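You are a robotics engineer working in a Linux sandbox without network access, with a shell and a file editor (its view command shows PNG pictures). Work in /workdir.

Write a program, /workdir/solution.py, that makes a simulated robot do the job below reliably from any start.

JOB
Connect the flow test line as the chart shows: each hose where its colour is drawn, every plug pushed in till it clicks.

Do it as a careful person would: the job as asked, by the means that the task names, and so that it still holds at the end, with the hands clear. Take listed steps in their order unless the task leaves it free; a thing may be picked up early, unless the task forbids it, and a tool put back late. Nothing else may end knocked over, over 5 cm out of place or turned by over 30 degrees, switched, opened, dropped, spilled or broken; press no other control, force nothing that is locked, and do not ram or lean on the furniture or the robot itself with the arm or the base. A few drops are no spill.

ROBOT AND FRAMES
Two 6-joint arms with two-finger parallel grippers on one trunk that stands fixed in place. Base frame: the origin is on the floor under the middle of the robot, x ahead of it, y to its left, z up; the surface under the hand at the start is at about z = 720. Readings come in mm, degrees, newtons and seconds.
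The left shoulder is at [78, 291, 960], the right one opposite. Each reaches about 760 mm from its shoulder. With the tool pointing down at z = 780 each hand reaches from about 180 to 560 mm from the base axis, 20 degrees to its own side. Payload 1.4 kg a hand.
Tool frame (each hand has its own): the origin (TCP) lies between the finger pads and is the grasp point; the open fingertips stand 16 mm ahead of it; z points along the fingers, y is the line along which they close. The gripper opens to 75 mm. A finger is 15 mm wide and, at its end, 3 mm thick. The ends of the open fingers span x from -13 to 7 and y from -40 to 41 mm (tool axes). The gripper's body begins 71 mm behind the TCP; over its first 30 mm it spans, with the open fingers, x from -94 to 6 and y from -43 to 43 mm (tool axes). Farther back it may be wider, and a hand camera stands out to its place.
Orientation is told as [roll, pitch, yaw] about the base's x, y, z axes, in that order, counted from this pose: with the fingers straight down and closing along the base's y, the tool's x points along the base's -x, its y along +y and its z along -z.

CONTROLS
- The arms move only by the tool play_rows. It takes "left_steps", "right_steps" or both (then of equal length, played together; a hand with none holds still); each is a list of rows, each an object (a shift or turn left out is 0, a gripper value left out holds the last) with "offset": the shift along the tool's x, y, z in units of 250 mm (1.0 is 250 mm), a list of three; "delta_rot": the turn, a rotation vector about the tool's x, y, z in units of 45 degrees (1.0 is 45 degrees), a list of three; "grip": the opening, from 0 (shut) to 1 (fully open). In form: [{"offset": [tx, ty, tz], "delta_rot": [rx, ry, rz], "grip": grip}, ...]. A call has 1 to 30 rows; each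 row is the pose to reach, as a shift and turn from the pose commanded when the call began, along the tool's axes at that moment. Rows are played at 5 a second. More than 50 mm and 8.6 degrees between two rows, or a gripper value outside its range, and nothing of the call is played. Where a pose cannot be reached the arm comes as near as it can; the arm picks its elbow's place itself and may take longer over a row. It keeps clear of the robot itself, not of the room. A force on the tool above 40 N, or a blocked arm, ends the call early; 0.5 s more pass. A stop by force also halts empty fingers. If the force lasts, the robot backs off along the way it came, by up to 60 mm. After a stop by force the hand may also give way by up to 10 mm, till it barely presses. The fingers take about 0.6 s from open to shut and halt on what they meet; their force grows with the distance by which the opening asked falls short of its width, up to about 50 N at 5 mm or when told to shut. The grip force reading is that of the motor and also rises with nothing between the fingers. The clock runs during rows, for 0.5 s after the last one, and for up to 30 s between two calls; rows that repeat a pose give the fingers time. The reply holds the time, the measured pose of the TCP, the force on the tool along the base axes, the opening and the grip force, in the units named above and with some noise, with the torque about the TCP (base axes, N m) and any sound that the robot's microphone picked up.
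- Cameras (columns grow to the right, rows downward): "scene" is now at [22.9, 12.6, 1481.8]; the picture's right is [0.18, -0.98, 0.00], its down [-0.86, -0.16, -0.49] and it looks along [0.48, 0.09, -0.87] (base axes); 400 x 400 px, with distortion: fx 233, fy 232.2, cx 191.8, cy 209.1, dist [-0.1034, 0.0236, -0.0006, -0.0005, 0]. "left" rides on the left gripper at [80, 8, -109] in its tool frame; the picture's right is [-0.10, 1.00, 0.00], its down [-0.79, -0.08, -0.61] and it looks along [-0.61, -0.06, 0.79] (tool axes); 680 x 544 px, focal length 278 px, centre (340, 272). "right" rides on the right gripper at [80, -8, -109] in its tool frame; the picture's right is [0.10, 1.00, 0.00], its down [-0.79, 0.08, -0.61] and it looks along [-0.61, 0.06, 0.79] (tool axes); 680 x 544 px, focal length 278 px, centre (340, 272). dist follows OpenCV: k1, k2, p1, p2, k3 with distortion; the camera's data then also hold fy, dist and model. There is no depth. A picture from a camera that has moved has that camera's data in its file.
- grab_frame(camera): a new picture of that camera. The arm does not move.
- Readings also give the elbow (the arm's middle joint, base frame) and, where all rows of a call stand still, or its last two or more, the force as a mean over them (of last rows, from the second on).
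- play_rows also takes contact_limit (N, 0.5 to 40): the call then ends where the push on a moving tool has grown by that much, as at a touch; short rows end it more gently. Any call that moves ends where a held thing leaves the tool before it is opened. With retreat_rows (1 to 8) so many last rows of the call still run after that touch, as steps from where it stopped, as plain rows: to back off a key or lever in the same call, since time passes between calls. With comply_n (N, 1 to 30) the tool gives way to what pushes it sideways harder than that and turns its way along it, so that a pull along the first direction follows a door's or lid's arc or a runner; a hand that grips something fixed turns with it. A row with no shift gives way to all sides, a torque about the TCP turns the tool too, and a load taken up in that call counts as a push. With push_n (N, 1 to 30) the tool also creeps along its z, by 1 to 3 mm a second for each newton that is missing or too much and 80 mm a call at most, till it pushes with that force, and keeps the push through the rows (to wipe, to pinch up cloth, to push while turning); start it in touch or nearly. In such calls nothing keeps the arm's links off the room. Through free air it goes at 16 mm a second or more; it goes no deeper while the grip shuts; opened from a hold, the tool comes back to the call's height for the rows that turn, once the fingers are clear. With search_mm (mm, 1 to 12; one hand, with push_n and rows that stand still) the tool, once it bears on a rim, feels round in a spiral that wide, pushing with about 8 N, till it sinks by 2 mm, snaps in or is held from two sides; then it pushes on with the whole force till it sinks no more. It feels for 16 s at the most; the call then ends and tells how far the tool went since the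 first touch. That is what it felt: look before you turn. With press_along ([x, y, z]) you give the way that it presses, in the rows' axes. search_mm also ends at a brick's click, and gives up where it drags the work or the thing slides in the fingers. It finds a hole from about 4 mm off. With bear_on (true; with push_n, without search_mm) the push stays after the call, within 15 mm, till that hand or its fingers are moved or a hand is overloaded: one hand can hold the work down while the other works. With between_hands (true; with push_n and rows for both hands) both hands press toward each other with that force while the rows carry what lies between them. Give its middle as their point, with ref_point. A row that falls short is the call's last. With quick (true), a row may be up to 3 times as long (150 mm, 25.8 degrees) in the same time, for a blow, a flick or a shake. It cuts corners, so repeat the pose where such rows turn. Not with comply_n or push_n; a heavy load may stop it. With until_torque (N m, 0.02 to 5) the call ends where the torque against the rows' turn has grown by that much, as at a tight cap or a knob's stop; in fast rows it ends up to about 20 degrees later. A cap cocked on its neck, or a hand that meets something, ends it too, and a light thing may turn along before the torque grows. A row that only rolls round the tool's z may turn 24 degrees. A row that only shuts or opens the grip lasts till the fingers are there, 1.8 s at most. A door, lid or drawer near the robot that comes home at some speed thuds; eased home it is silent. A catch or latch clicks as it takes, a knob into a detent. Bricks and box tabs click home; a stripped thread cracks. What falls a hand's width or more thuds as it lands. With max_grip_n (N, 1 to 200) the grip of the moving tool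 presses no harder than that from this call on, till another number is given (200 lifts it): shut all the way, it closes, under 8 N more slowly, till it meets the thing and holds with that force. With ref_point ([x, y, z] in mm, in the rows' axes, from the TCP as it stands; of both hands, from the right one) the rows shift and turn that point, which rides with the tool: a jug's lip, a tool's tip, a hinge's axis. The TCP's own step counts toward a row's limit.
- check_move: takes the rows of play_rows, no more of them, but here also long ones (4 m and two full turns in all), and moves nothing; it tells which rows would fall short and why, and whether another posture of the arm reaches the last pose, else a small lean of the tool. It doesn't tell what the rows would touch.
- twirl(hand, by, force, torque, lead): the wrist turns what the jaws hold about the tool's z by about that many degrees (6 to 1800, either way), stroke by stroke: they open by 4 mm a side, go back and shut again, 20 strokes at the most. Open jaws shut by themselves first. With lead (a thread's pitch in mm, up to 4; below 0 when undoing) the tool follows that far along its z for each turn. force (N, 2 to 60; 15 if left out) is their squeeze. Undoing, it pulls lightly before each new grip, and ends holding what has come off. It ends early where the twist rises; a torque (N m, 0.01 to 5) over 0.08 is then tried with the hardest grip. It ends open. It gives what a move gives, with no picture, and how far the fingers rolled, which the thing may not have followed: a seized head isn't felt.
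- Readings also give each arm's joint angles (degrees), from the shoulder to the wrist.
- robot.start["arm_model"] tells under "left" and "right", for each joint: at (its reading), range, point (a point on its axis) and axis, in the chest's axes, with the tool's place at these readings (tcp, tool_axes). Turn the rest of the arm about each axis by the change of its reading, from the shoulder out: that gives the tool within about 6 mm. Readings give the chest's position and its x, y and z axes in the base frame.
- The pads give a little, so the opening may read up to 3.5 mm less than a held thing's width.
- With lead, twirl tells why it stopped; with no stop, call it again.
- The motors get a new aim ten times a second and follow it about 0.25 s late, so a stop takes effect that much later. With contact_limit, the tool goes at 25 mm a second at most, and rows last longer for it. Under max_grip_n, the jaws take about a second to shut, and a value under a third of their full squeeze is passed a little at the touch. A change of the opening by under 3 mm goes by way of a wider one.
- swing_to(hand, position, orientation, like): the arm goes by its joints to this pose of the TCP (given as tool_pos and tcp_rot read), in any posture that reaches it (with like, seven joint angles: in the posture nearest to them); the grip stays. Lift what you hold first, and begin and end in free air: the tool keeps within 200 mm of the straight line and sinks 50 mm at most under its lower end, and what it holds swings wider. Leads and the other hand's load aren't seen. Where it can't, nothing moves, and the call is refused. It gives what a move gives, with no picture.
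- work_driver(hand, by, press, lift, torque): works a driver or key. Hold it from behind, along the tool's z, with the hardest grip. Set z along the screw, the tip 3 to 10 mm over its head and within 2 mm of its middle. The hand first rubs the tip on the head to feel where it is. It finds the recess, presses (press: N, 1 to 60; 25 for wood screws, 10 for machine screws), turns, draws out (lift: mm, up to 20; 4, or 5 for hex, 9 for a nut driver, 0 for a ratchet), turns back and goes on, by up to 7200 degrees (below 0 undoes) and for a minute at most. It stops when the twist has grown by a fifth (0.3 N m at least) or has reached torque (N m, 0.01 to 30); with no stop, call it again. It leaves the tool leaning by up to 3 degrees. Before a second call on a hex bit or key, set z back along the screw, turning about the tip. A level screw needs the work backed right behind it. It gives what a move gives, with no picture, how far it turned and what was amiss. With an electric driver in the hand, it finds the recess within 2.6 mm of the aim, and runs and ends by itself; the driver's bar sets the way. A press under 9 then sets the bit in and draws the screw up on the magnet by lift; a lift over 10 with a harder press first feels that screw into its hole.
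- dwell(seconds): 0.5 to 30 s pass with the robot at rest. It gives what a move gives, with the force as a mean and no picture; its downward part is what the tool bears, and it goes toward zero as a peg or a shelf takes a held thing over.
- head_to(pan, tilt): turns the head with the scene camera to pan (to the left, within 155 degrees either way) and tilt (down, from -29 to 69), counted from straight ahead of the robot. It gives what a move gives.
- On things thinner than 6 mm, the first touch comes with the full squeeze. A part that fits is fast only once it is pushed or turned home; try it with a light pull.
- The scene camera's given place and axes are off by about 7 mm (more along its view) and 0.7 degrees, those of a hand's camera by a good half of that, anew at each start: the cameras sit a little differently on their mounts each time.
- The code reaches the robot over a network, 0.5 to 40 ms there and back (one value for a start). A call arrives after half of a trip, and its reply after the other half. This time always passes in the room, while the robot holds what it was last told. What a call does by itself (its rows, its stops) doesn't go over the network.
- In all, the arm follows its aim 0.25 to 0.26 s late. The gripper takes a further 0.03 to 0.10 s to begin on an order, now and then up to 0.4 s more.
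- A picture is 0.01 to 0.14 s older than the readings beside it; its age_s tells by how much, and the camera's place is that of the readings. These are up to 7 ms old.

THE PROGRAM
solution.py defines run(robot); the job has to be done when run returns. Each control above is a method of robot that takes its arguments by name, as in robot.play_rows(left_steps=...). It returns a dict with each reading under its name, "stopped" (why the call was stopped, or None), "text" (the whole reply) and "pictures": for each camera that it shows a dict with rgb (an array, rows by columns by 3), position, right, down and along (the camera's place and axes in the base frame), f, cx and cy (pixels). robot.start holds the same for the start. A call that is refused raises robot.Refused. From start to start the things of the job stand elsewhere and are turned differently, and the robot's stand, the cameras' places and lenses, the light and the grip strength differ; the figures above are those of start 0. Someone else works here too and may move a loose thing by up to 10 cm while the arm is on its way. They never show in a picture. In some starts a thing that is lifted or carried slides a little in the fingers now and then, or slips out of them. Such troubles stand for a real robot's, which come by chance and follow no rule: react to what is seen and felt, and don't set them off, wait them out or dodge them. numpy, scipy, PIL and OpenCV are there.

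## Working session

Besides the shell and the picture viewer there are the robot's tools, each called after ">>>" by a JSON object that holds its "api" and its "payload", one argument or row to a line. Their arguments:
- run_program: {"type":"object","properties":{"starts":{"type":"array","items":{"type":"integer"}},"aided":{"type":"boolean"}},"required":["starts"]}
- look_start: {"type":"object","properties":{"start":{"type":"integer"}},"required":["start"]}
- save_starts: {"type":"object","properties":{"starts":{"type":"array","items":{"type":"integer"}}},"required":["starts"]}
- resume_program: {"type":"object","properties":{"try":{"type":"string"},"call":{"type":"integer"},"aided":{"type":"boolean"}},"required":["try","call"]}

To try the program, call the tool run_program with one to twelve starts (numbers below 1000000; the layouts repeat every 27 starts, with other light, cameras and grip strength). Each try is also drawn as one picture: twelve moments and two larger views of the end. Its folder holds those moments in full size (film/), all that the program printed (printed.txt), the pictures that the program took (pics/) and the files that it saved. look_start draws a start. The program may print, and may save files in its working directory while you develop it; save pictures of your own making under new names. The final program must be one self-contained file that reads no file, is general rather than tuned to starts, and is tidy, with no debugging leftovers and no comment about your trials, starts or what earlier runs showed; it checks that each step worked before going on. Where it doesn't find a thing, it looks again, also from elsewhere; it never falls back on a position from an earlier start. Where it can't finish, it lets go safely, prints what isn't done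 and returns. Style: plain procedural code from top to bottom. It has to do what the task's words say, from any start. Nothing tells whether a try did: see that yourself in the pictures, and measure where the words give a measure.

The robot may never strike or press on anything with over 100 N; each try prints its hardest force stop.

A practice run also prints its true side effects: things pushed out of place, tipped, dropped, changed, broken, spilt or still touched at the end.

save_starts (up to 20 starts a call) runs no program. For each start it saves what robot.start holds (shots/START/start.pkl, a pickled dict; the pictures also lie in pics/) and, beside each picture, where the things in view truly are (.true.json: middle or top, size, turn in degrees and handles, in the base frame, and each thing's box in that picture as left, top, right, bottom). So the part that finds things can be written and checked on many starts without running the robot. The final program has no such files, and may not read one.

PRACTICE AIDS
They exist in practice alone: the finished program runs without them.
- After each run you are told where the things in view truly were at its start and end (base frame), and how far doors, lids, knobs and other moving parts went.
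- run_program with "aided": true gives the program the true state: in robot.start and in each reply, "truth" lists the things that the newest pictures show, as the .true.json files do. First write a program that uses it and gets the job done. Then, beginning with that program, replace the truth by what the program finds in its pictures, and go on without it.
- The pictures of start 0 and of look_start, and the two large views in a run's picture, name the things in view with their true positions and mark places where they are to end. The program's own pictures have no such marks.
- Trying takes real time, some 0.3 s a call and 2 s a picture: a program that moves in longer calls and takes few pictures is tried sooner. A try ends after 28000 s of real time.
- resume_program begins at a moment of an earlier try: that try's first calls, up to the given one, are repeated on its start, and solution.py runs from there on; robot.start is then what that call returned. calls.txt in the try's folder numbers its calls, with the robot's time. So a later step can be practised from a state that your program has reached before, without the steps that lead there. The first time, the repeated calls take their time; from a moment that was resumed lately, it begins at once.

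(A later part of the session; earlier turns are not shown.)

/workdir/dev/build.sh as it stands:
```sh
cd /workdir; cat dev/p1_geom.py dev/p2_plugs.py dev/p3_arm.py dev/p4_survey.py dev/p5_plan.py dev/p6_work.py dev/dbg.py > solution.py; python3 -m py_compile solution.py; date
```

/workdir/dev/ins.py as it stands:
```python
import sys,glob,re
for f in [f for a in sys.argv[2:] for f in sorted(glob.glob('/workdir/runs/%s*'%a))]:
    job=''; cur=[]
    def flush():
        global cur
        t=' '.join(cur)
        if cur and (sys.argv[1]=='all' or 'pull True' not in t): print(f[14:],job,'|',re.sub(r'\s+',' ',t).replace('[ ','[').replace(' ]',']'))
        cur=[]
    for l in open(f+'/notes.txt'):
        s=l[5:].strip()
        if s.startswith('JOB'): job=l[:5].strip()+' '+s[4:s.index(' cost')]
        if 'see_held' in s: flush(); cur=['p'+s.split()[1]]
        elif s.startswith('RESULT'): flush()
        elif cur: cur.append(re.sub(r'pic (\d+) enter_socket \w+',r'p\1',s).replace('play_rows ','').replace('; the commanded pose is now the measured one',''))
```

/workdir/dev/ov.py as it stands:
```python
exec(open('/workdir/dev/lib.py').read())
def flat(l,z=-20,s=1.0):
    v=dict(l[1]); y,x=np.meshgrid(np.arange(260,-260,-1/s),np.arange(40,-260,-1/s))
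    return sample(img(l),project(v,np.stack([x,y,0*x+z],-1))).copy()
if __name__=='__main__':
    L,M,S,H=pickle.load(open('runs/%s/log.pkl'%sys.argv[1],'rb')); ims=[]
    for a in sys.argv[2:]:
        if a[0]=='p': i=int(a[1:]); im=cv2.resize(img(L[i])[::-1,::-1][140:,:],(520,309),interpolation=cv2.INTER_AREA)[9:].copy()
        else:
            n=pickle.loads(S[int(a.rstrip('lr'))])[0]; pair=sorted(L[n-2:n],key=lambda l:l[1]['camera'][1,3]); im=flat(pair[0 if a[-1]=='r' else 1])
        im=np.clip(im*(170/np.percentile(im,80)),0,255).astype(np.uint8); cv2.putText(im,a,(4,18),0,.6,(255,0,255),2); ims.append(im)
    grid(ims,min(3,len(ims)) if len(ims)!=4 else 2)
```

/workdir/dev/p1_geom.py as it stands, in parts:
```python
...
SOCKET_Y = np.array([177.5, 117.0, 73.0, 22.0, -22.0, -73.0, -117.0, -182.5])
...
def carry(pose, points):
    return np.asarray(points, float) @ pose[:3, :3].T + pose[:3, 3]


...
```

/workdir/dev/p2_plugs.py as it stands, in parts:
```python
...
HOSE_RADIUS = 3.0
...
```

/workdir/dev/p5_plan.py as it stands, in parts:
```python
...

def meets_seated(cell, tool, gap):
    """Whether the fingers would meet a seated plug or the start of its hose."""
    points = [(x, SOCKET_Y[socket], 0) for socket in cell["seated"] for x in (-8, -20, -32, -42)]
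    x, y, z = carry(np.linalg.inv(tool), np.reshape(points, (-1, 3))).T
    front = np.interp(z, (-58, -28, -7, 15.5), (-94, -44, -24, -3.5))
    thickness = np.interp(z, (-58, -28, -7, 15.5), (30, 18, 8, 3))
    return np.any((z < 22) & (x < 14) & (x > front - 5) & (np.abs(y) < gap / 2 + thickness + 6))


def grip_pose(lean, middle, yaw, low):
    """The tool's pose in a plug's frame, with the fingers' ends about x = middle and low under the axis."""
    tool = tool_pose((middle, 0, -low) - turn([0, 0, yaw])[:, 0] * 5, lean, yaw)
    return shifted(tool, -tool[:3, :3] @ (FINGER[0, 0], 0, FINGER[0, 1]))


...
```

>>> {"api": "run_program", "payload": {
  "starts": [29,44,50,52,48,51,33,38],
  "aided": true
}}

```text
start 29: the program ran to its end; ended at 514 s after 411 calls; force stops 0; side effects: none; picture: runs/014_start29/film.png
truly, at the start (base frame, mm): red hose middle [337.0, -18.0, 727.0]; red hose plug middle [438.0, -6.0, 728.0], turned 104.0 degrees; red hose plug middle [427.0, -31.0, 729.0], turned 71.0 degrees; yellow hose middle [312.0, -188.0, 724.0]; yellow hose plug middle [416.0, -176.0, 727.0], turned -99.0 degrees; yellow hose plug middle [407.0, -231.0, 727.0], turned -99.0 degrees; blue hose middle [337.0, 80.0, 724.0]; blue hose plug middle [427.0, 139.0, 727.0], turned -70.0 degrees; blue hose plug middle [438.0, 84.0, 727.0], turned -70.0 degrees; green hose middle [334.0, -78.0, 724.0]; green hose plug middle [436.0, -60.0, 727.0], turned -95.0 degrees; green hose plug middle [431.0, -116.0, 727.0], turned -95.0 degrees; valve knob middle [345.0, 265.0, 730.0], turned -90.0 degrees; rotameter head middle [435.0, 290.0, 737.0], turned -90.0 degrees; guard sleeve middle [545.0, 280.0, 785.0], turned -90.0 degrees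; seal hood middle [345.0, 420.0, 730.0], turned -90.0 degrees
truly, at the end (base frame, mm): red hose middle [408.0, 74.0, 749.0]; red hose plug middle [500.0, -1.0, 757.0], turned 90.0 degrees; red hose plug middle [501.0, 154.0, 759.0], turned 92.0 degrees; yellow hose middle [405.0, 24.0, 750.0]; yellow hose plug middle [502.0, 93.0, 759.0], turned -89.0 degrees; yellow hose plug middle [502.0, -45.0, 760.0], turned -90.0 degrees; blue hose middle [426.0, -12.0, 745.0]; blue hose plug middle [501.0, -95.0, 759.0], turned -95.0 degrees; blue hose plug middle [501.0, 49.0, 759.0], turned -86.0 degrees; green hose middle [410.0, -176.0, 746.0]; green hose plug middle [502.0, -205.0, 760.0], turned -91.0 degrees; green hose plug middle [502.0, -140.0, 760.0], turned -90.0 degrees; seal hood middle [345.0, 420.0, 730.0], turned -90.0 degrees; float rest middle [350.0, 495.0, 732.0], turned -90.0 degrees; valve knob middle [345.0, 265.0, 730.0], turned -90.0 degrees; rotameter head middle [435.0, 290.0, 737.0], turned -90.0 degrees
g6 g7 b2 b5 r3 rD r0 y4 yD y1! y1! yD y1! yD y1

start 44: the program ran to its end; ended at 408 s after 310 calls; force stops 0; side effects: none; picture: runs/014_start44/film.png
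truly, at the start (base frame, mm): red hose middle [344.0, 40.0, 724.0]; red hose plug middle [447.0, 49.0, 727.0], turned -97.0 degrees; red hose plug middle [440.0, 20.0, 727.0], turned -87.0 degrees; yellow hose middle [355.0, -153.0, 724.0]; yellow hose plug middle [460.0, -149.0, 727.0], turned -103.0 degrees; yellow hose plug middle [446.0, -204.0, 727.0], turned -103.0 degrees; blue hose middle [318.0, 127.0, 724.0]; blue hose plug middle [420.0, 149.0, 727.0], turned -94.0 degrees; blue hose plug middle [416.0, 93.0, 727.0], turned -94.0 degrees; green hose middle [360.0, -54.0, 724.0]; green hose plug middle [460.0, -55.0, 727.0], turned -108.0 degrees; green hose plug middle [455.0, -105.0, 727.0], turned -105.0 degrees; seal hood middle [345.0, 420.0, 730.0], turned -90.0 degrees; float rest middle [350.0, 495.0, 732.0], turned -90.0 degrees; rotameter foot middle [460.0, 496.0, 745.0], turned -90.0 degrees; valve knob middle [345.0, 265.0, 730.0], turned -90.0 degrees
truly, at the end (base frame, mm): red hose middle [407.0, 71.0, 745.0]; red hose plug middle [501.0, 154.0, 759.0], turned -86.0 degrees; red hose plug middle [502.0, -1.0, 760.0], turned -91.0 degrees; yellow hose middle [420.0, 21.0, 744.0]; yellow hose plug middle [500.0, -43.0, 759.0], turned -96.0 degrees; yellow hose plug middle [502.0, 93.0, 760.0], turned -87.0 degrees; blue hose middle [414.0, -9.0, 758.0]; blue hose plug middle [501.0, -95.0, 760.0], turned -93.0 degrees; blue hose plug middle [502.0, 50.0, 760.0], turned -90.0 degrees; green hose middle [409.0, -174.0, 745.0]; green hose plug middle [500.0, -205.0, 760.0], turned -91.0 degrees; green hose plug middle [501.0, -140.0, 759.0], turned -89.0 degrees; seal hood middle [345.0, 420.0, 730.0], turned -90.0 degrees; valve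 knob middle [345.0, 265.0, 730.0], turned -90.0 degrees; rotameter head middle [435.0, 290.0, 737.0], turned -90.0 degrees; rotameter foot middle [460.0, 496.0, 745.0], turned -90.0 degrees
r0 r3 y4 y1 g6 g7 b2 b5! b5

start 50: the program ran to its end; ended at 394 s after 318 calls; force stops 0; side effects: none; picture: runs/014_start50/film.png
truly, at the start (base frame, mm): red hose middle [345.0, -19.0, 724.0]; red hose plug middle [433.0, 39.0, 727.0], turned -72.0 degrees; red hose plug middle [447.0, -14.0, 727.0], turned -71.0 degrees; yellow hose middle [301.0, -173.0, 724.0]; yellow hose plug middle [406.0, -172.0, 727.0], turned -105.0 degrees; yellow hose plug middle [391.0, -227.0, 727.0], turned -105.0 degrees; blue hose middle [343.0, 130.0, 724.0]; blue hose plug middle [444.0, 158.0, 727.0], turned -90.0 degrees; blue hose plug middle [444.0, 102.0, 727.0], turned -90.0 degrees; green hose middle [320.0, -143.0, 729.0]; green hose plug middle [415.0, -125.0, 728.0], turned 112.0 degrees; green hose plug middle [417.0, -149.0, 729.0], turned 75.0 degrees; seal hood middle [345.0, 420.0, 730.0], turned -90.0 degrees; float rest middle [350.0, 495.0, 732.0], turned -90.0 degrees; rotameter foot middle [460.0, 496.0, 745.0], turned -90.0 degrees; valve knob middle [345.0, 265.0, 730.0], turned -90.0 degrees
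truly, at the end (base frame, mm): red hose middle [410.0, 64.0, 746.0]; red hose plug middle [502.0, 154.0, 760.0], turned -88.0 degrees; red hose plug middle [502.0, -1.0, 760.0], turned -90.0 degrees; yellow hose middle [421.0, 24.0, 752.0]; yellow hose plug middle [502.0, -45.0, 760.0], turned -91.0 degrees; yellow hose plug middle [502.0, 94.0, 760.0], turned -89.0 degrees; blue hose middle [423.0, -15.0, 746.0]; blue hose plug middle [502.0, -96.0, 760.0], turned -92.0 degrees; blue hose plug middle [502.0, 49.0, 760.0], turned -88.0 degrees; green hose middle [410.0, -179.0, 748.0]; green hose plug middle [501.0, -205.0, 761.0], turned -92.0 degrees; green hose plug middle [502.0, -140.0, 760.0], turned -89.0 degrees; seal hood middle [345.0, 420.0, 730.0], turned -90.0 degrees; valve knob middle [345.0, 265.0, 730.0], turned -90.0 degrees; rotameter head middle [435.0, 290.0, 737.0], turned -90.0 degrees; rotameter foot middle [460.0, 496.0, 745.0], turned -90.0 degrees
b2 b5 r3 rD r0 y4 y1 g6 gD g7

start 52: the program ran to its end; ended at 546 s after 409 calls; force stops 0; side effects: none; picture: runs/014_start52/film.png
truly, at the start (base frame, mm): red hose middle [246.0, 126.0, 726.0]; red hose plug middle [347.0, 136.0, 728.0], turned -99.0 degrees; red hose plug middle [342.0, 86.0, 727.0], turned -98.0 degrees; yellow hose middle [263.0, -117.0, 724.0]; yellow hose plug middle [351.0, -60.0, 727.0], turned -73.0 degrees; yellow hose plug middle [368.0, -114.0, 727.0], turned -73.0 degrees; blue hose middle [326.0, 144.0, 724.0]; blue hose plug middle [416.0, 196.0, 727.0], turned -76.0 degrees; blue hose plug middle [430.0, 142.0, 727.0], turned -76.0 degrees; green hose middle [303.0, 29.0, 724.0]; green hose plug middle [407.0, 37.0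, 727.0], turned -101.0 degrees; green hose plug middle [396.0, -18.0, 727.0], turned -101.0 degrees; valve knob middle [295.0, 365.0, 730.0], turned -90.0 degrees; rotameter head middle [385.0, 390.0, 737.0], turned -90.0 degrees; guard sleeve middle [495.0, 380.0, 785.0], turned -90.0 degrees; poppet middle [475.0, -285.0, 731.0], turned -90.0 degrees
truly, at the end (base frame, mm): red hose middle [382.0, 187.0, 753.0]; red hose plug middle [451.0, 100.0, 760.0], turned 86.0 degrees; red hose plug middle [451.0, 254.0, 761.0], turned 95.0 degrees; yellow hose middle [379.0, 143.0, 751.0]; yellow hose plug middle [452.0, 194.0, 760.0], turned -88.0 degrees; yellow hose plug middle [451.0, 56.0, 760.0], turned -94.0 degrees; blue hose middle [371.0, 83.0, 743.0]; blue hose plug middle [450.0, 6.0, 759.0], turned -96.0 degrees; blue hose plug middle [452.0, 149.0, 760.0], turned -87.0 degrees; green hose middle [360.0, -76.0, 745.0]; green hose plug middle [452.0, -105.0, 760.0], turned -91.0 degrees; green hose plug middle [452.0, -40.0, 760.0], turned -89.0 degrees; rotameter head middle [385.0, 390.0, 737.0], turned -90.0 degrees; valve knob middle [295.0, 365.0, 730.0], turned -90.0 degrees; seal hood middle [295.0, 520.0, 730.0], turned -90.0 degrees; guard sleeve middle [495.0, 380.0, 785.0], turned -90.0 degrees
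g6 g7 b2~ b5 y4 y1! y1! y1! yD! yD yL y1 rL r3 r0

start 48: the program ran to its end; ended at 421 s after 333 calls; force stops 0; side effects: none; picture: runs/014_start48/film.png
truly, at the start (base frame, mm): red hose middle [292.0, -61.0, 724.0]; red hose plug middle [379.0, -2.0, 727.0], turned -72.0 degrees; red hose plug middle [396.0, -55.0, 727.0], turned -71.0 degrees; yellow hose middle [231.0, -277.0, 725.0]; yellow hose plug middle [301.0, -200.0, 727.0], turned -58.0 degrees; yellow hose plug middle [332.0, -248.0, 728.0], turned -60.0 degrees; blue hose middle [273.0, 86.0, 724.0]; blue hose plug middle [377.0, 102.0, 727.0], turned -97.0 degrees; blue hose plug middle [370.0, 47.0, 727.0], turned -97.0 degrees; green hose middle [323.0, -248.0, 724.0]; green hose plug middle [395.0, -172.0, 727.0], turned -59.0 degrees; green hose plug middle [424.0, -220.0, 727.0], turned -59.0 degrees; valve knob middle [295.0, 215.0, 730.0], turned -90.0 degrees; rotameter head middle [385.0, 240.0, 737.0], turned -90.0 degrees; guard sleeve middle [495.0, 230.0, 785.0], turned -90.0 degrees; poppet middle [475.0, -435.0, 731.0], turned -90.0 degrees
truly, at the end (base frame, mm): red hose middle [357.0, 30.0, 739.0]; red hose plug middle [451.0, 104.0, 759.0], turned -88.0 degrees; red hose plug middle [450.0, -50.0, 760.0], turned -93.0 degrees; yellow hose middle [357.0, -41.0, 750.0]; yellow hose plug middle [452.0, 43.0, 760.0], turned -89.0 degrees; yellow hose plug middle [451.0, -96.0, 760.0], turned -89.0 degrees; blue hose middle [378.0, -50.0, 749.0]; blue hose plug middle [451.0, -144.0, 759.0], turned -95.0 degrees; blue hose plug middle [451.0, -1.0, 759.0], turned -88.0 degrees; green hose middle [353.0, -224.0, 740.0]; green hose plug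 middle [451.0, -190.0, 758.0], turned -91.0 degrees; green hose plug middle [452.0, -255.0, 760.0], turned -90.0 degrees; seal hood middle [295.0, 370.0, 730.0], turned -90.0 degrees; float rest middle [300.0, 445.0, 732.0], turned -90.0 degrees; rotameter foot middle [410.0, 446.0, 745.0], turned -90.0 degrees; poppet middle [475.0, -435.0, 731.0], turned -90.0 degrees
r3 r0 b2 b5 y4 g7 g6 yD y1! yL y1

start 51: the program ran to its end; ended at 364 s after 289 calls; force stops 0; side effects: none; picture: runs/014_start51/film.png
truly, at the start (base frame, mm): red hose middle [297.0, 138.0, 724.0]; red hose plug middle [400.0, 156.0, 727.0], turned -95.0 degrees; red hose plug middle [394.0, 101.0, 727.0], turned -96.0 degrees; yellow hose middle [258.0, -83.0, 724.0]; yellow hose plug middle [362.0, -69.0, 727.0], turned -98.0 degrees; yellow hose plug middle [354.0, -124.0, 727.0], turned -98.0 degrees; blue hose middle [210.0, 146.0, 725.0]; blue hose plug middle [308.0, 182.0, 727.0], turned -85.0 degrees; blue hose plug middle [312.0, 125.0, 728.0], turned -87.0 degrees; green hose middle [250.0, 30.0, 724.0]; green hose plug middle [354.0, 38.0, 727.0], turned -101.0 degrees; green hose plug middle [343.0, -17.0, 727.0], turned -101.0 degrees; rotameter head middle [385.0, 390.0, 737.0], turned -90.0 degrees; valve knob middle [295.0, 365.0, 730.0], turned -90.0 degrees; guard sleeve middle [495.0, 380.0, 785.0], turned -90.0 degrees; seal hood middle [295.0, 520.0, 730.0], turned -90.0 degrees
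truly, at the end (base frame, mm): red hose middle [358.0, 174.0, 739.0]; red hose plug middle [451.0, 254.0, 759.0], turned -86.0 degrees; red hose plug middle [452.0, 99.0, 760.0], turned -90.0 degrees; yellow hose middle [370.0, 125.0, 757.0]; yellow hose plug middle [451.0, 57.0, 760.0], turned -96.0 degrees; yellow hose plug middle [452.0, 193.0, 760.0], turned -88.0 degrees; blue hose middle [370.0, 45.0, 749.0]; blue hose plug middle [451.0, 2.0, 761.0], turned -84.0 degrees; blue hose plug middle [451.0, 148.0, 760.0], turned -86.0 degrees; green hose middle [365.0, -49.0, 752.0]; green hose plug middle [451.0, -104.0, 760.0], turned -93.0 degrees; green hose plug middle [452.0, -40.0, 760.0], turned -90.0 degrees; rotameter head middle [385.0, 390.0, 737.0], turned -90.0 degrees; valve knob middle [295.0, 365.0, 730.0], turned -90.0 degrees; guard sleeve middle [495.0, 380.0, 785.0], turned -90.0 degrees; seal hood middle [295.0, 520.0, 730.0], turned -90.0 degrees
r0 r3 b2 b5 y4 y1 g6 g7

start 33: the program ran to its end; ended at 456 s after 359 calls; force stops 0; side effects: none; picture: runs/014_start33/film.png
truly, at the start (base frame, mm): red hose middle [319.0, 47.0, 724.0]; red hose plug middle [405.0, 107.0, 727.0], turned -71.0 degrees; red hose plug middle [423.0, 55.0, 727.0], turned -71.0 degrees; yellow hose middle [232.0, -92.0, 724.0]; yellow hose plug middle [323.0, -42.0, 728.0], turned -77.0 degrees; yellow hose plug middle [336.0, -97.0, 727.0], turned -77.0 degrees; blue hose middle [251.0, 236.0, 724.0]; blue hose plug middle [353.0, 211.0, 727.0], turned -119.0 degrees; blue hose plug middle [326.0, 162.0, 727.0], turned -119.0 degrees; green hose middle [301.0, -69.0, 726.0]; green hose plug middle [393.0, -36.0, 727.0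], turned -80.0 degrees; green hose plug middle [403.0, -91.0, 727.0], turned -79.0 degrees; valve knob middle [295.0, 315.0, 730.0], turned -90.0 degrees; rotameter head middle [385.0, 340.0, 737.0], turned -90.0 degrees; guard sleeve middle [495.0, 330.0, 785.0], turned -90.0 degrees; poppet middle [475.0, -335.0, 731.0], turned -90.0 degrees
truly, at the end (base frame, mm): red hose middle [357.0, 124.0, 744.0]; red hose plug middle [451.0, 205.0, 759.0], turned -90.0 degrees; red hose plug middle [452.0, 49.0, 760.0], turned -91.0 degrees; yellow hose middle [372.0, 70.0, 745.0]; yellow hose plug middle [452.0, 5.0, 760.0], turned -92.0 degrees; yellow hose plug middle [451.0, 143.0, 760.0], turned -86.0 degrees; blue hose middle [363.0, 39.0, 757.0]; blue hose plug middle [452.0, -46.0, 760.0], turned -91.0 degrees; blue hose plug middle [452.0, 100.0, 760.0], turned -90.0 degrees; green hose middle [364.0, -115.0, 747.0]; green hose plug middle [451.0, -155.0, 760.0], turned -92.0 degrees; green hose plug middle [451.0, -91.0, 759.0], turned -89.0 degrees; seal hood middle [295.0, 470.0, 730.0], turned -90.0 degrees; rotameter head middle [385.0, 340.0, 737.0], turned -90.0 degrees; valve knob middle [295.0, 315.0, 730.0], turned -90.0 degrees; guard sleeve middle [495.0, 330.0, 785.0], turned -90.0 degrees
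r0 r3 g6 g7 yL y4 yD yL y1 bL b2 b5

start 38: the program ran to its end; ended at 427 s after 341 calls; force stops 0; side effects: none; picture: runs/014_start38/film.png
truly, at the start (base frame, mm): red hose middle [264.0, 25.0, 724.0]; red hose plug middle [348.0, 87.0, 727.0], turned -69.0 degrees; red hose plug middle [368.0, 35.0, 727.0], turned -69.0 degrees; yellow hose middle [236.0, -140.0, 724.0]; yellow hose plug middle [325.0, -86.0, 728.0], turned -74.0 degrees; yellow hose plug middle [342.0, -141.0, 727.0], turned -76.0 degrees; blue hose middle [267.0, 157.0, 724.0]; blue hose plug middle [368.0, 184.0, 727.0], turned -91.0 degrees; blue hose plug middle [367.0, 128.0, 727.0], turned -91.0 degrees; green hose middle [320.0, -76.0, 724.0]; green hose plug middle [421.0, -51.0, 727.0], turned -92.0 degrees; green hose plug middle [419.0, -107.0, 727.0], turned -92.0 degrees; valve knob middle [295.0, 315.0, 730.0], turned -90.0 degrees; rotameter head middle [385.0, 340.0, 737.0], turned -90.0 degrees; guard sleeve middle [495.0, 330.0, 785.0], turned -90.0 degrees; poppet middle [475.0, -335.0, 731.0], turned -90.0 degrees
truly, at the end (base frame, mm): red hose middle [358.0, 122.0, 740.0]; red hose plug middle [450.0, 204.0, 759.0], turned -87.0 degrees; red hose plug middle [452.0, 49.0, 760.0], turned -91.0 degrees; yellow hose middle [373.0, 80.0, 753.0]; yellow hose plug middle [452.0, 5.0, 760.0], turned -92.0 degrees; yellow hose plug middle [452.0, 143.0, 760.0], turned -88.0 degrees; blue hose middle [375.0, 33.0, 744.0]; blue hose plug middle [451.0, -46.0, 759.0], turned -92.0 degrees; blue hose plug middle [452.0, 100.0, 760.0], turned -89.0 degrees; green hose middle [360.0, -119.0, 746.0]; green hose plug middle [451.0, -154.0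, 760.0], turned -93.0 degrees; green hose plug middle [452.0, -90.0, 760.0], turned -90.0 degrees; seal hood middle [295.0, 470.0, 730.0], turned -90.0 degrees; rotameter head middle [385.0, 340.0, 737.0], turned -90.0 degrees; valve knob middle [295.0, 315.0, 730.0], turned -90.0 degrees; float rest middle [300.0, 545.0, 732.0], turned -90.0 degrees
r3 r0 y4! g6 g7 b2 b5! b5 y4 yD y1
```

```bash
cd /workdir; cat > dev/fails.py <<'E'
import sys,glob,re
for f in [f for a in sys.argv[1:] for f in sorted(glob.glob('/workdir/runs/%s*'%a))]:
    cur=[]; sc=''
    for l in open(f+'/notes.txt'):
        s=l[5:].strip()
        if s.startswith('SCENE'): sc='s'+s.split()[1]
        elif s.startswith('JOB'): cur=[l[:5].strip(),s[4:],'|']
        elif s.startswith('RESULT'):
            if 'False' in s: print(f[18:],sc,re.sub(r'\s+',' ',' '.join(cur)).replace('[ ','[').replace(' ]',']')[:620])
            cur=[]
        elif cur:
            s=re.sub(r'pic (\d+) .*',r'p\1',s).replace('play_rows ','').replace('; the commanded pose is now the measured one','')
            if s.startswith('down'): s='down ['+' '.join(s[6:].split()[:3])+']'
            cur.append(s)
E
python3 dev/fails.py 014; python3 dev/ins.py bad 014; python3 dev/ov.py 014_start29 8r 9r 10r 11r 12r 13r 14r 15
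```

```text
start29 s9 369 L connect yellow (-57,15,-31;0)->1 lean 42 cost 1.2/-6.5 gap 28 entry 0,-17 h 44 | p58 hover [1.0] [0.3 0.1 -0. -0. 1. 0.5] down [-0.2 7.2 -1.2] down [-1.3 6.1 -7.6] gap 0.0
start29 s10 389 L connect yellow (-55,-14,-31;-18)->1 lean 42 cost 5.1/-2.6 gap 28 entry -24,-10 h 35 | p62 hover [0.96] [0.7 -0.7 -0.1 0.3 0.8 0.1] down [12.5 0.1 6.4]
start29 s12 429 L connect yellow (-68,13,-31;13)->1 lean 42 cost 5.9/-1.8 gap 28 entry 0,0 h 35 | p70 hover [0.94] [0. 0.1 -0.5 0.5 -2.6 -1.7] down [-2.9 1.8 -3.2] down [-6.1 3.9 -7.4]
start38 s2 114 R connect yellow (-139,-112,-31;14)->4 lean 42 cost 0.3/0.8 gap 26 entry 0,0 h 35 | p20 hover [1.0] [-0.2 0.1 -0.8 0.1 0. 1.6] !! right hand out of reach, approached as far as the arm can: row 2 (row 2: the arm would meet the robot's body; short by 10.0 mm and 1.0 degrees) !! follow failed pick_up [-0.1 3.5 0.8 -5.4 -0.5 -1.2] !! right hand out of reach, approached as far as the arm can: row 2 (row 2: the arm would meet the robot's body; short by 11.0 mm and 0.0 degrees) !! refused swing_to it found no way there; nothing moved !! follow failed let_go [0.4 -2.4 -0.5 3.4 0.3 0.4]
start38 s6 249 L connect blue (-59,175,-31;30)->5 lean 42 cost 1.5/-5.8 gap 28 entry -18,30 h 35 | p42 hover [0.93] [0.1 0.3 -0.1 -0.3 0.4 -2.6] down [6.9 -6.8 2.9]
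start44 s7 336 R connect blue (-55,185,-30;29)->5 lean 42 cost 0.8/-6.3 gap 28 entry -8,15 h 35 | p50 hover [1.0] [0.7 0.4 0. -0.2 0.2 -3.6] down [3.8 -3.7 -0.1] down [2. -4.4 -5.5] gap 10.7 !! right hand out of reach, approached as far as the arm can: row 1 (row 1: the arm can't take that pose from this posture; short by 0.0 mm and 4.0 degrees)
start48 s8 339 L connect yellow (-43,22,-31;6)->1 lean 49 cost 2.5/-5.1 gap 28 entry -17,-20 h 35 | p54 hover [1.0] [-0.8 0.1 0. -0. -0.2 1.6] down [8.8 6.7 3.2]
start52 s5 258 L connect yellow (-42,-60,-31;-25)->1 lean 42 cost 2.0/-5.6 gap 28 entry -15,-32 h 49 | p40 hover [0.92] [-0.5 0.3 0.1 -0.7 -1.4 0.4] !! follow failed pick_up [-1.4 0.1 0. 0.8 4. -1.2]
start52 s6 277 L connect yellow (-42,-59,-30;-24)->1 lean 49 cost 4.8/-2.8 gap 28 entry -14,-32 h 46 | p44 hover [0.84] [0.4 -0.3 -0.6 0.5 1.1 0.3] !! follow failed pick_up [-1.2 0.2 0. 1. 4.4 -1.]
start52 s7 296 L connect yellow (-40,-59,-31;-24)->1 lean 49 cost 7.2/-0.4 gap 28 entry -14,-32 h 46 | p48 hover [0.91] [0.4 -0.3 -0.3 0.2 0.4 0.1] !! follow failed pick_up [-1.3 -0.1 0.2 0.8 4.3 -1.3]
start52 s8 315 R draw yellow (-82,-39,-33;-26)->(-142,-99;19) lean 30 cost 7.3/1.0 gap 28 entry -16,-32 h 46 | p52 down [3.6 9. 2.4]
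014_start52 112 L connect blue (-34,64,-31;13)->2 lean 49 | p21 held [-0.1 -0.2 0.4 -0. 0.2 -0.] [0.75] vs truth [-1.4 0.7 0.3] -2.55 p22 (40, 37, 0.11) [0. 0.2 -0.1] line -6 [-6.5 0.3 -0.1] in 0 [-1.1 0.2 -1.] in 3 [1.2 0.7 -2.5] in 6 [0.9 0.6 -3.9] push 13 [2.4 1.1 -2.4] push 25 [1.9 1. -3.1] push 29 [1.7 0.7 -3.4] pull False 1.66 [1.7 0.7 -3.4]Traceback (most recent call last):
  File "/workdir/dev/ov.py", line 10, in <module>
    n=pickle.loads(S[int(a.rstrip('lr'))])[0]; pair=sorted(L[n-2:n],key=lambda l:l[1]['camera'][1,3]); im=flat(pair[0 if a[-1]=='r' else 1])
                   ~^^^^^^^^^^^^^^^^^^^^^
IndexError: list index out of range
```

View /workdir/pics/m.png

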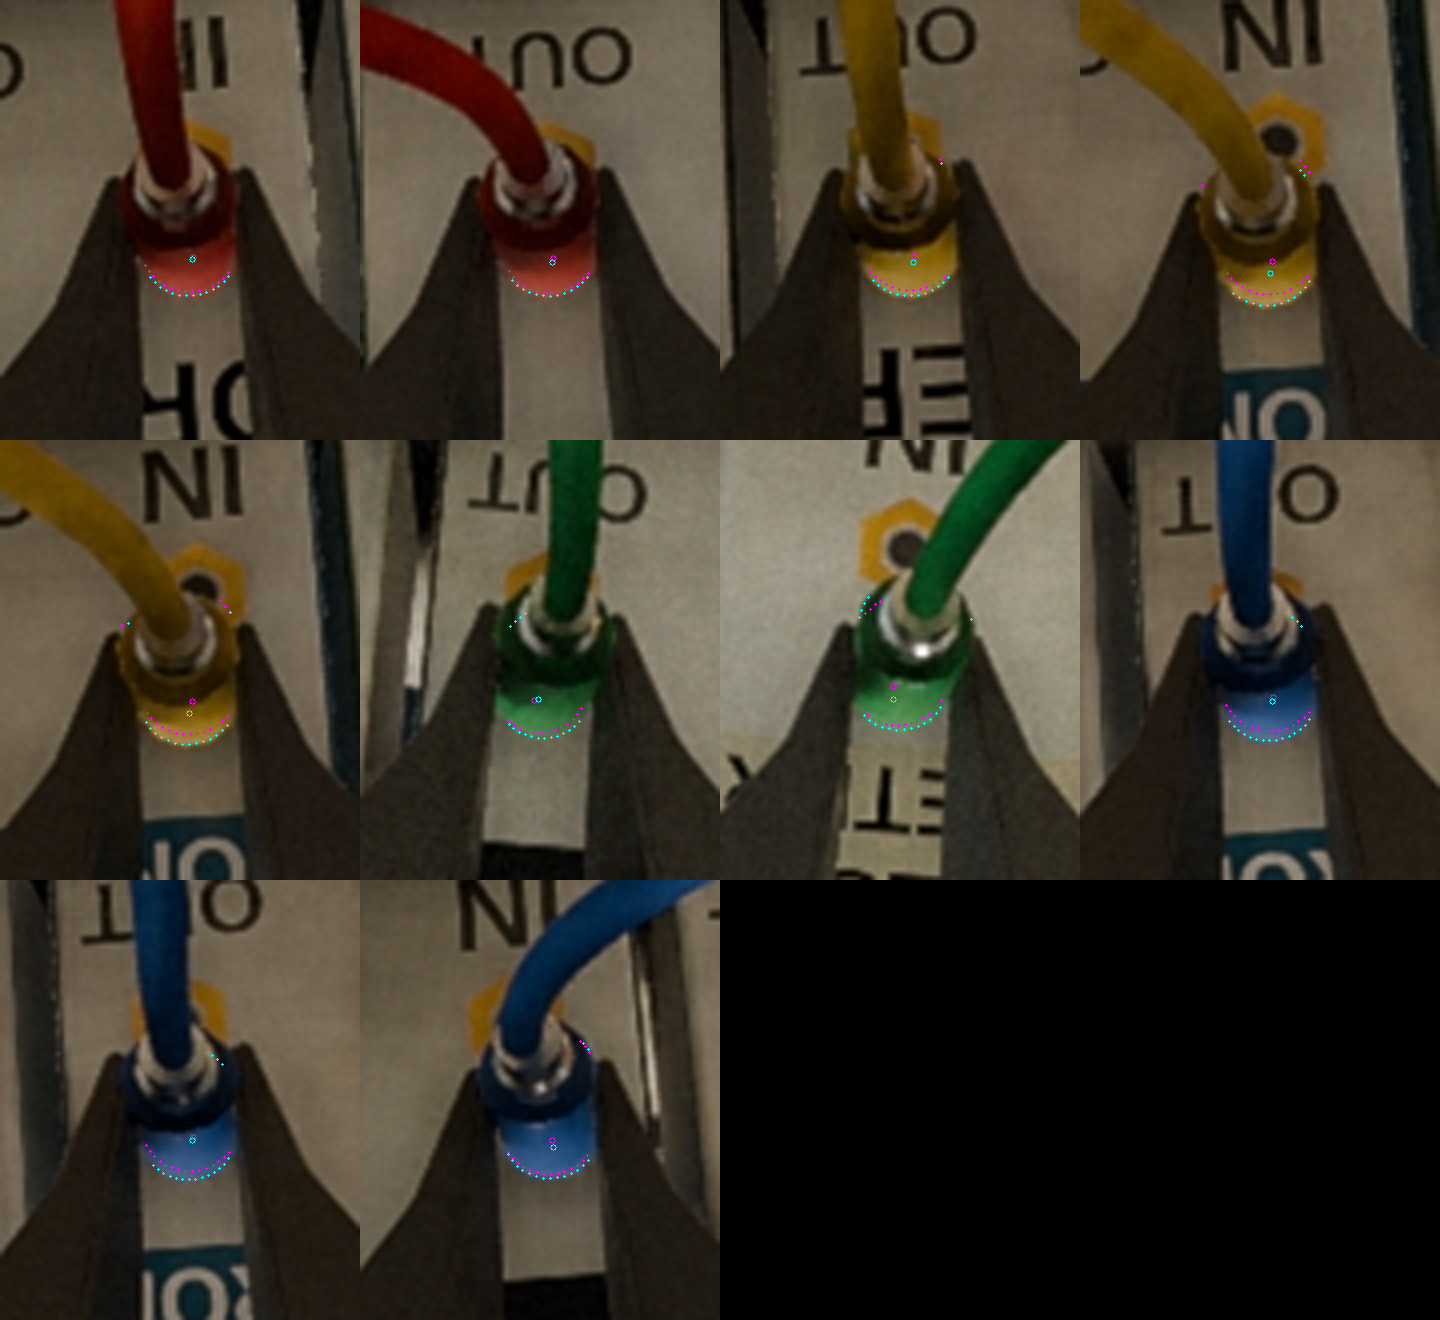

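```bash
cd /workdir; python3 - <<'E'
p=open('dev/p5_plan.py').read()
i=p.index('def meets_seated'); j=p.index('def grip_pose')
p=p[:i]+'''def depth_in_fingers(tool, gap, points):
    """How far each point lies inside the outline of the two fingers and the space between them."""
    x, y, z = carry(np.linalg.inv(tool), np.reshape(points, (-1, 3))).T
    front = np.interp(z, (-58, -28, -7, 15.5), (-94, -44, -24, -3.5))
    thickness = np.interp(z, (-58, -28, -7, 15.5), (30, 18, 8, 3))
    return np.min([16 - z, 8 - x, x - front, gap / 2 + thickness - np.abs(y)], axis=0)


def meets_seated(cell, tool, gap):
    """Whether the fingers would meet a seated plug or the start of its hose."""
    points = [(x, SOCKET_Y[socket], 0) for socket in cell["seated"] for x in (-8, -20, -32, -42)]
    return np.any(depth_in_fingers(tool, gap, points) > -6)


def bending_cost(things, hold, tool, gap):
    """The cost of the hoses over a hold that the fingers must bend aside; they are stiffest near the sockets."""
    over = things[things[:, 2] > hold[2, 3] + 9, :3]
    stiffness = np.interp(over[:, 0], (-140, -100, -70, -45), (0.03, 0.08, 0.25, 0.5))
    return np.max(np.sort((depth_in_fingers(tool, gap, over) + HOSE_RADIUS) * stiffness)[:-3], initial=0)


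'''+p[j:]
open('dev/p5_plan.py','w').write(p)
E
cat > dev/t24.py <<'E'
exec(open('/workdir/dev/lib.py').read())
ok=[];bad=[]
for f in [f for a in sys.argv[1:] for f in sorted(glob.glob('runs/%s*'%a))]:
    S=[pickle.loads(s) for s in pickle.load(open(f+'/log.pkl','rb'))[2]]; res=['True' in l for l in open(f+'/notes.txt') if 'RESULT' in l]
    for a,b in zip(S,S[1:]):
        k=len(a[1]['tried'])
        if len(b[1]['tried'])>k:
            j=b[1]['tried'][k]; (ok if res[k] else bad).append(bending_cost(a[3],j['hold'],j['hold']@j['grip'],j['gap']))
print(len(ok),np.sort(ok)[-25:]); print(np.sort(bad))
E
python3 dev/t24.py 013 014
```

```text
106 [0.2 0.2 0.3 0.3 0.3 0.3 0.5 0.7 0.8 0.9 0.9 1.  1.6 2.  2.  2.2 2.4 2.7 2.8 3.3 3.6 4.3 4.6 4.7 5.6]
[0.  1.4 2.3 2.6 3.3 5.3 5.6 5.7 6.4 7.2 7.9 8.4]
```

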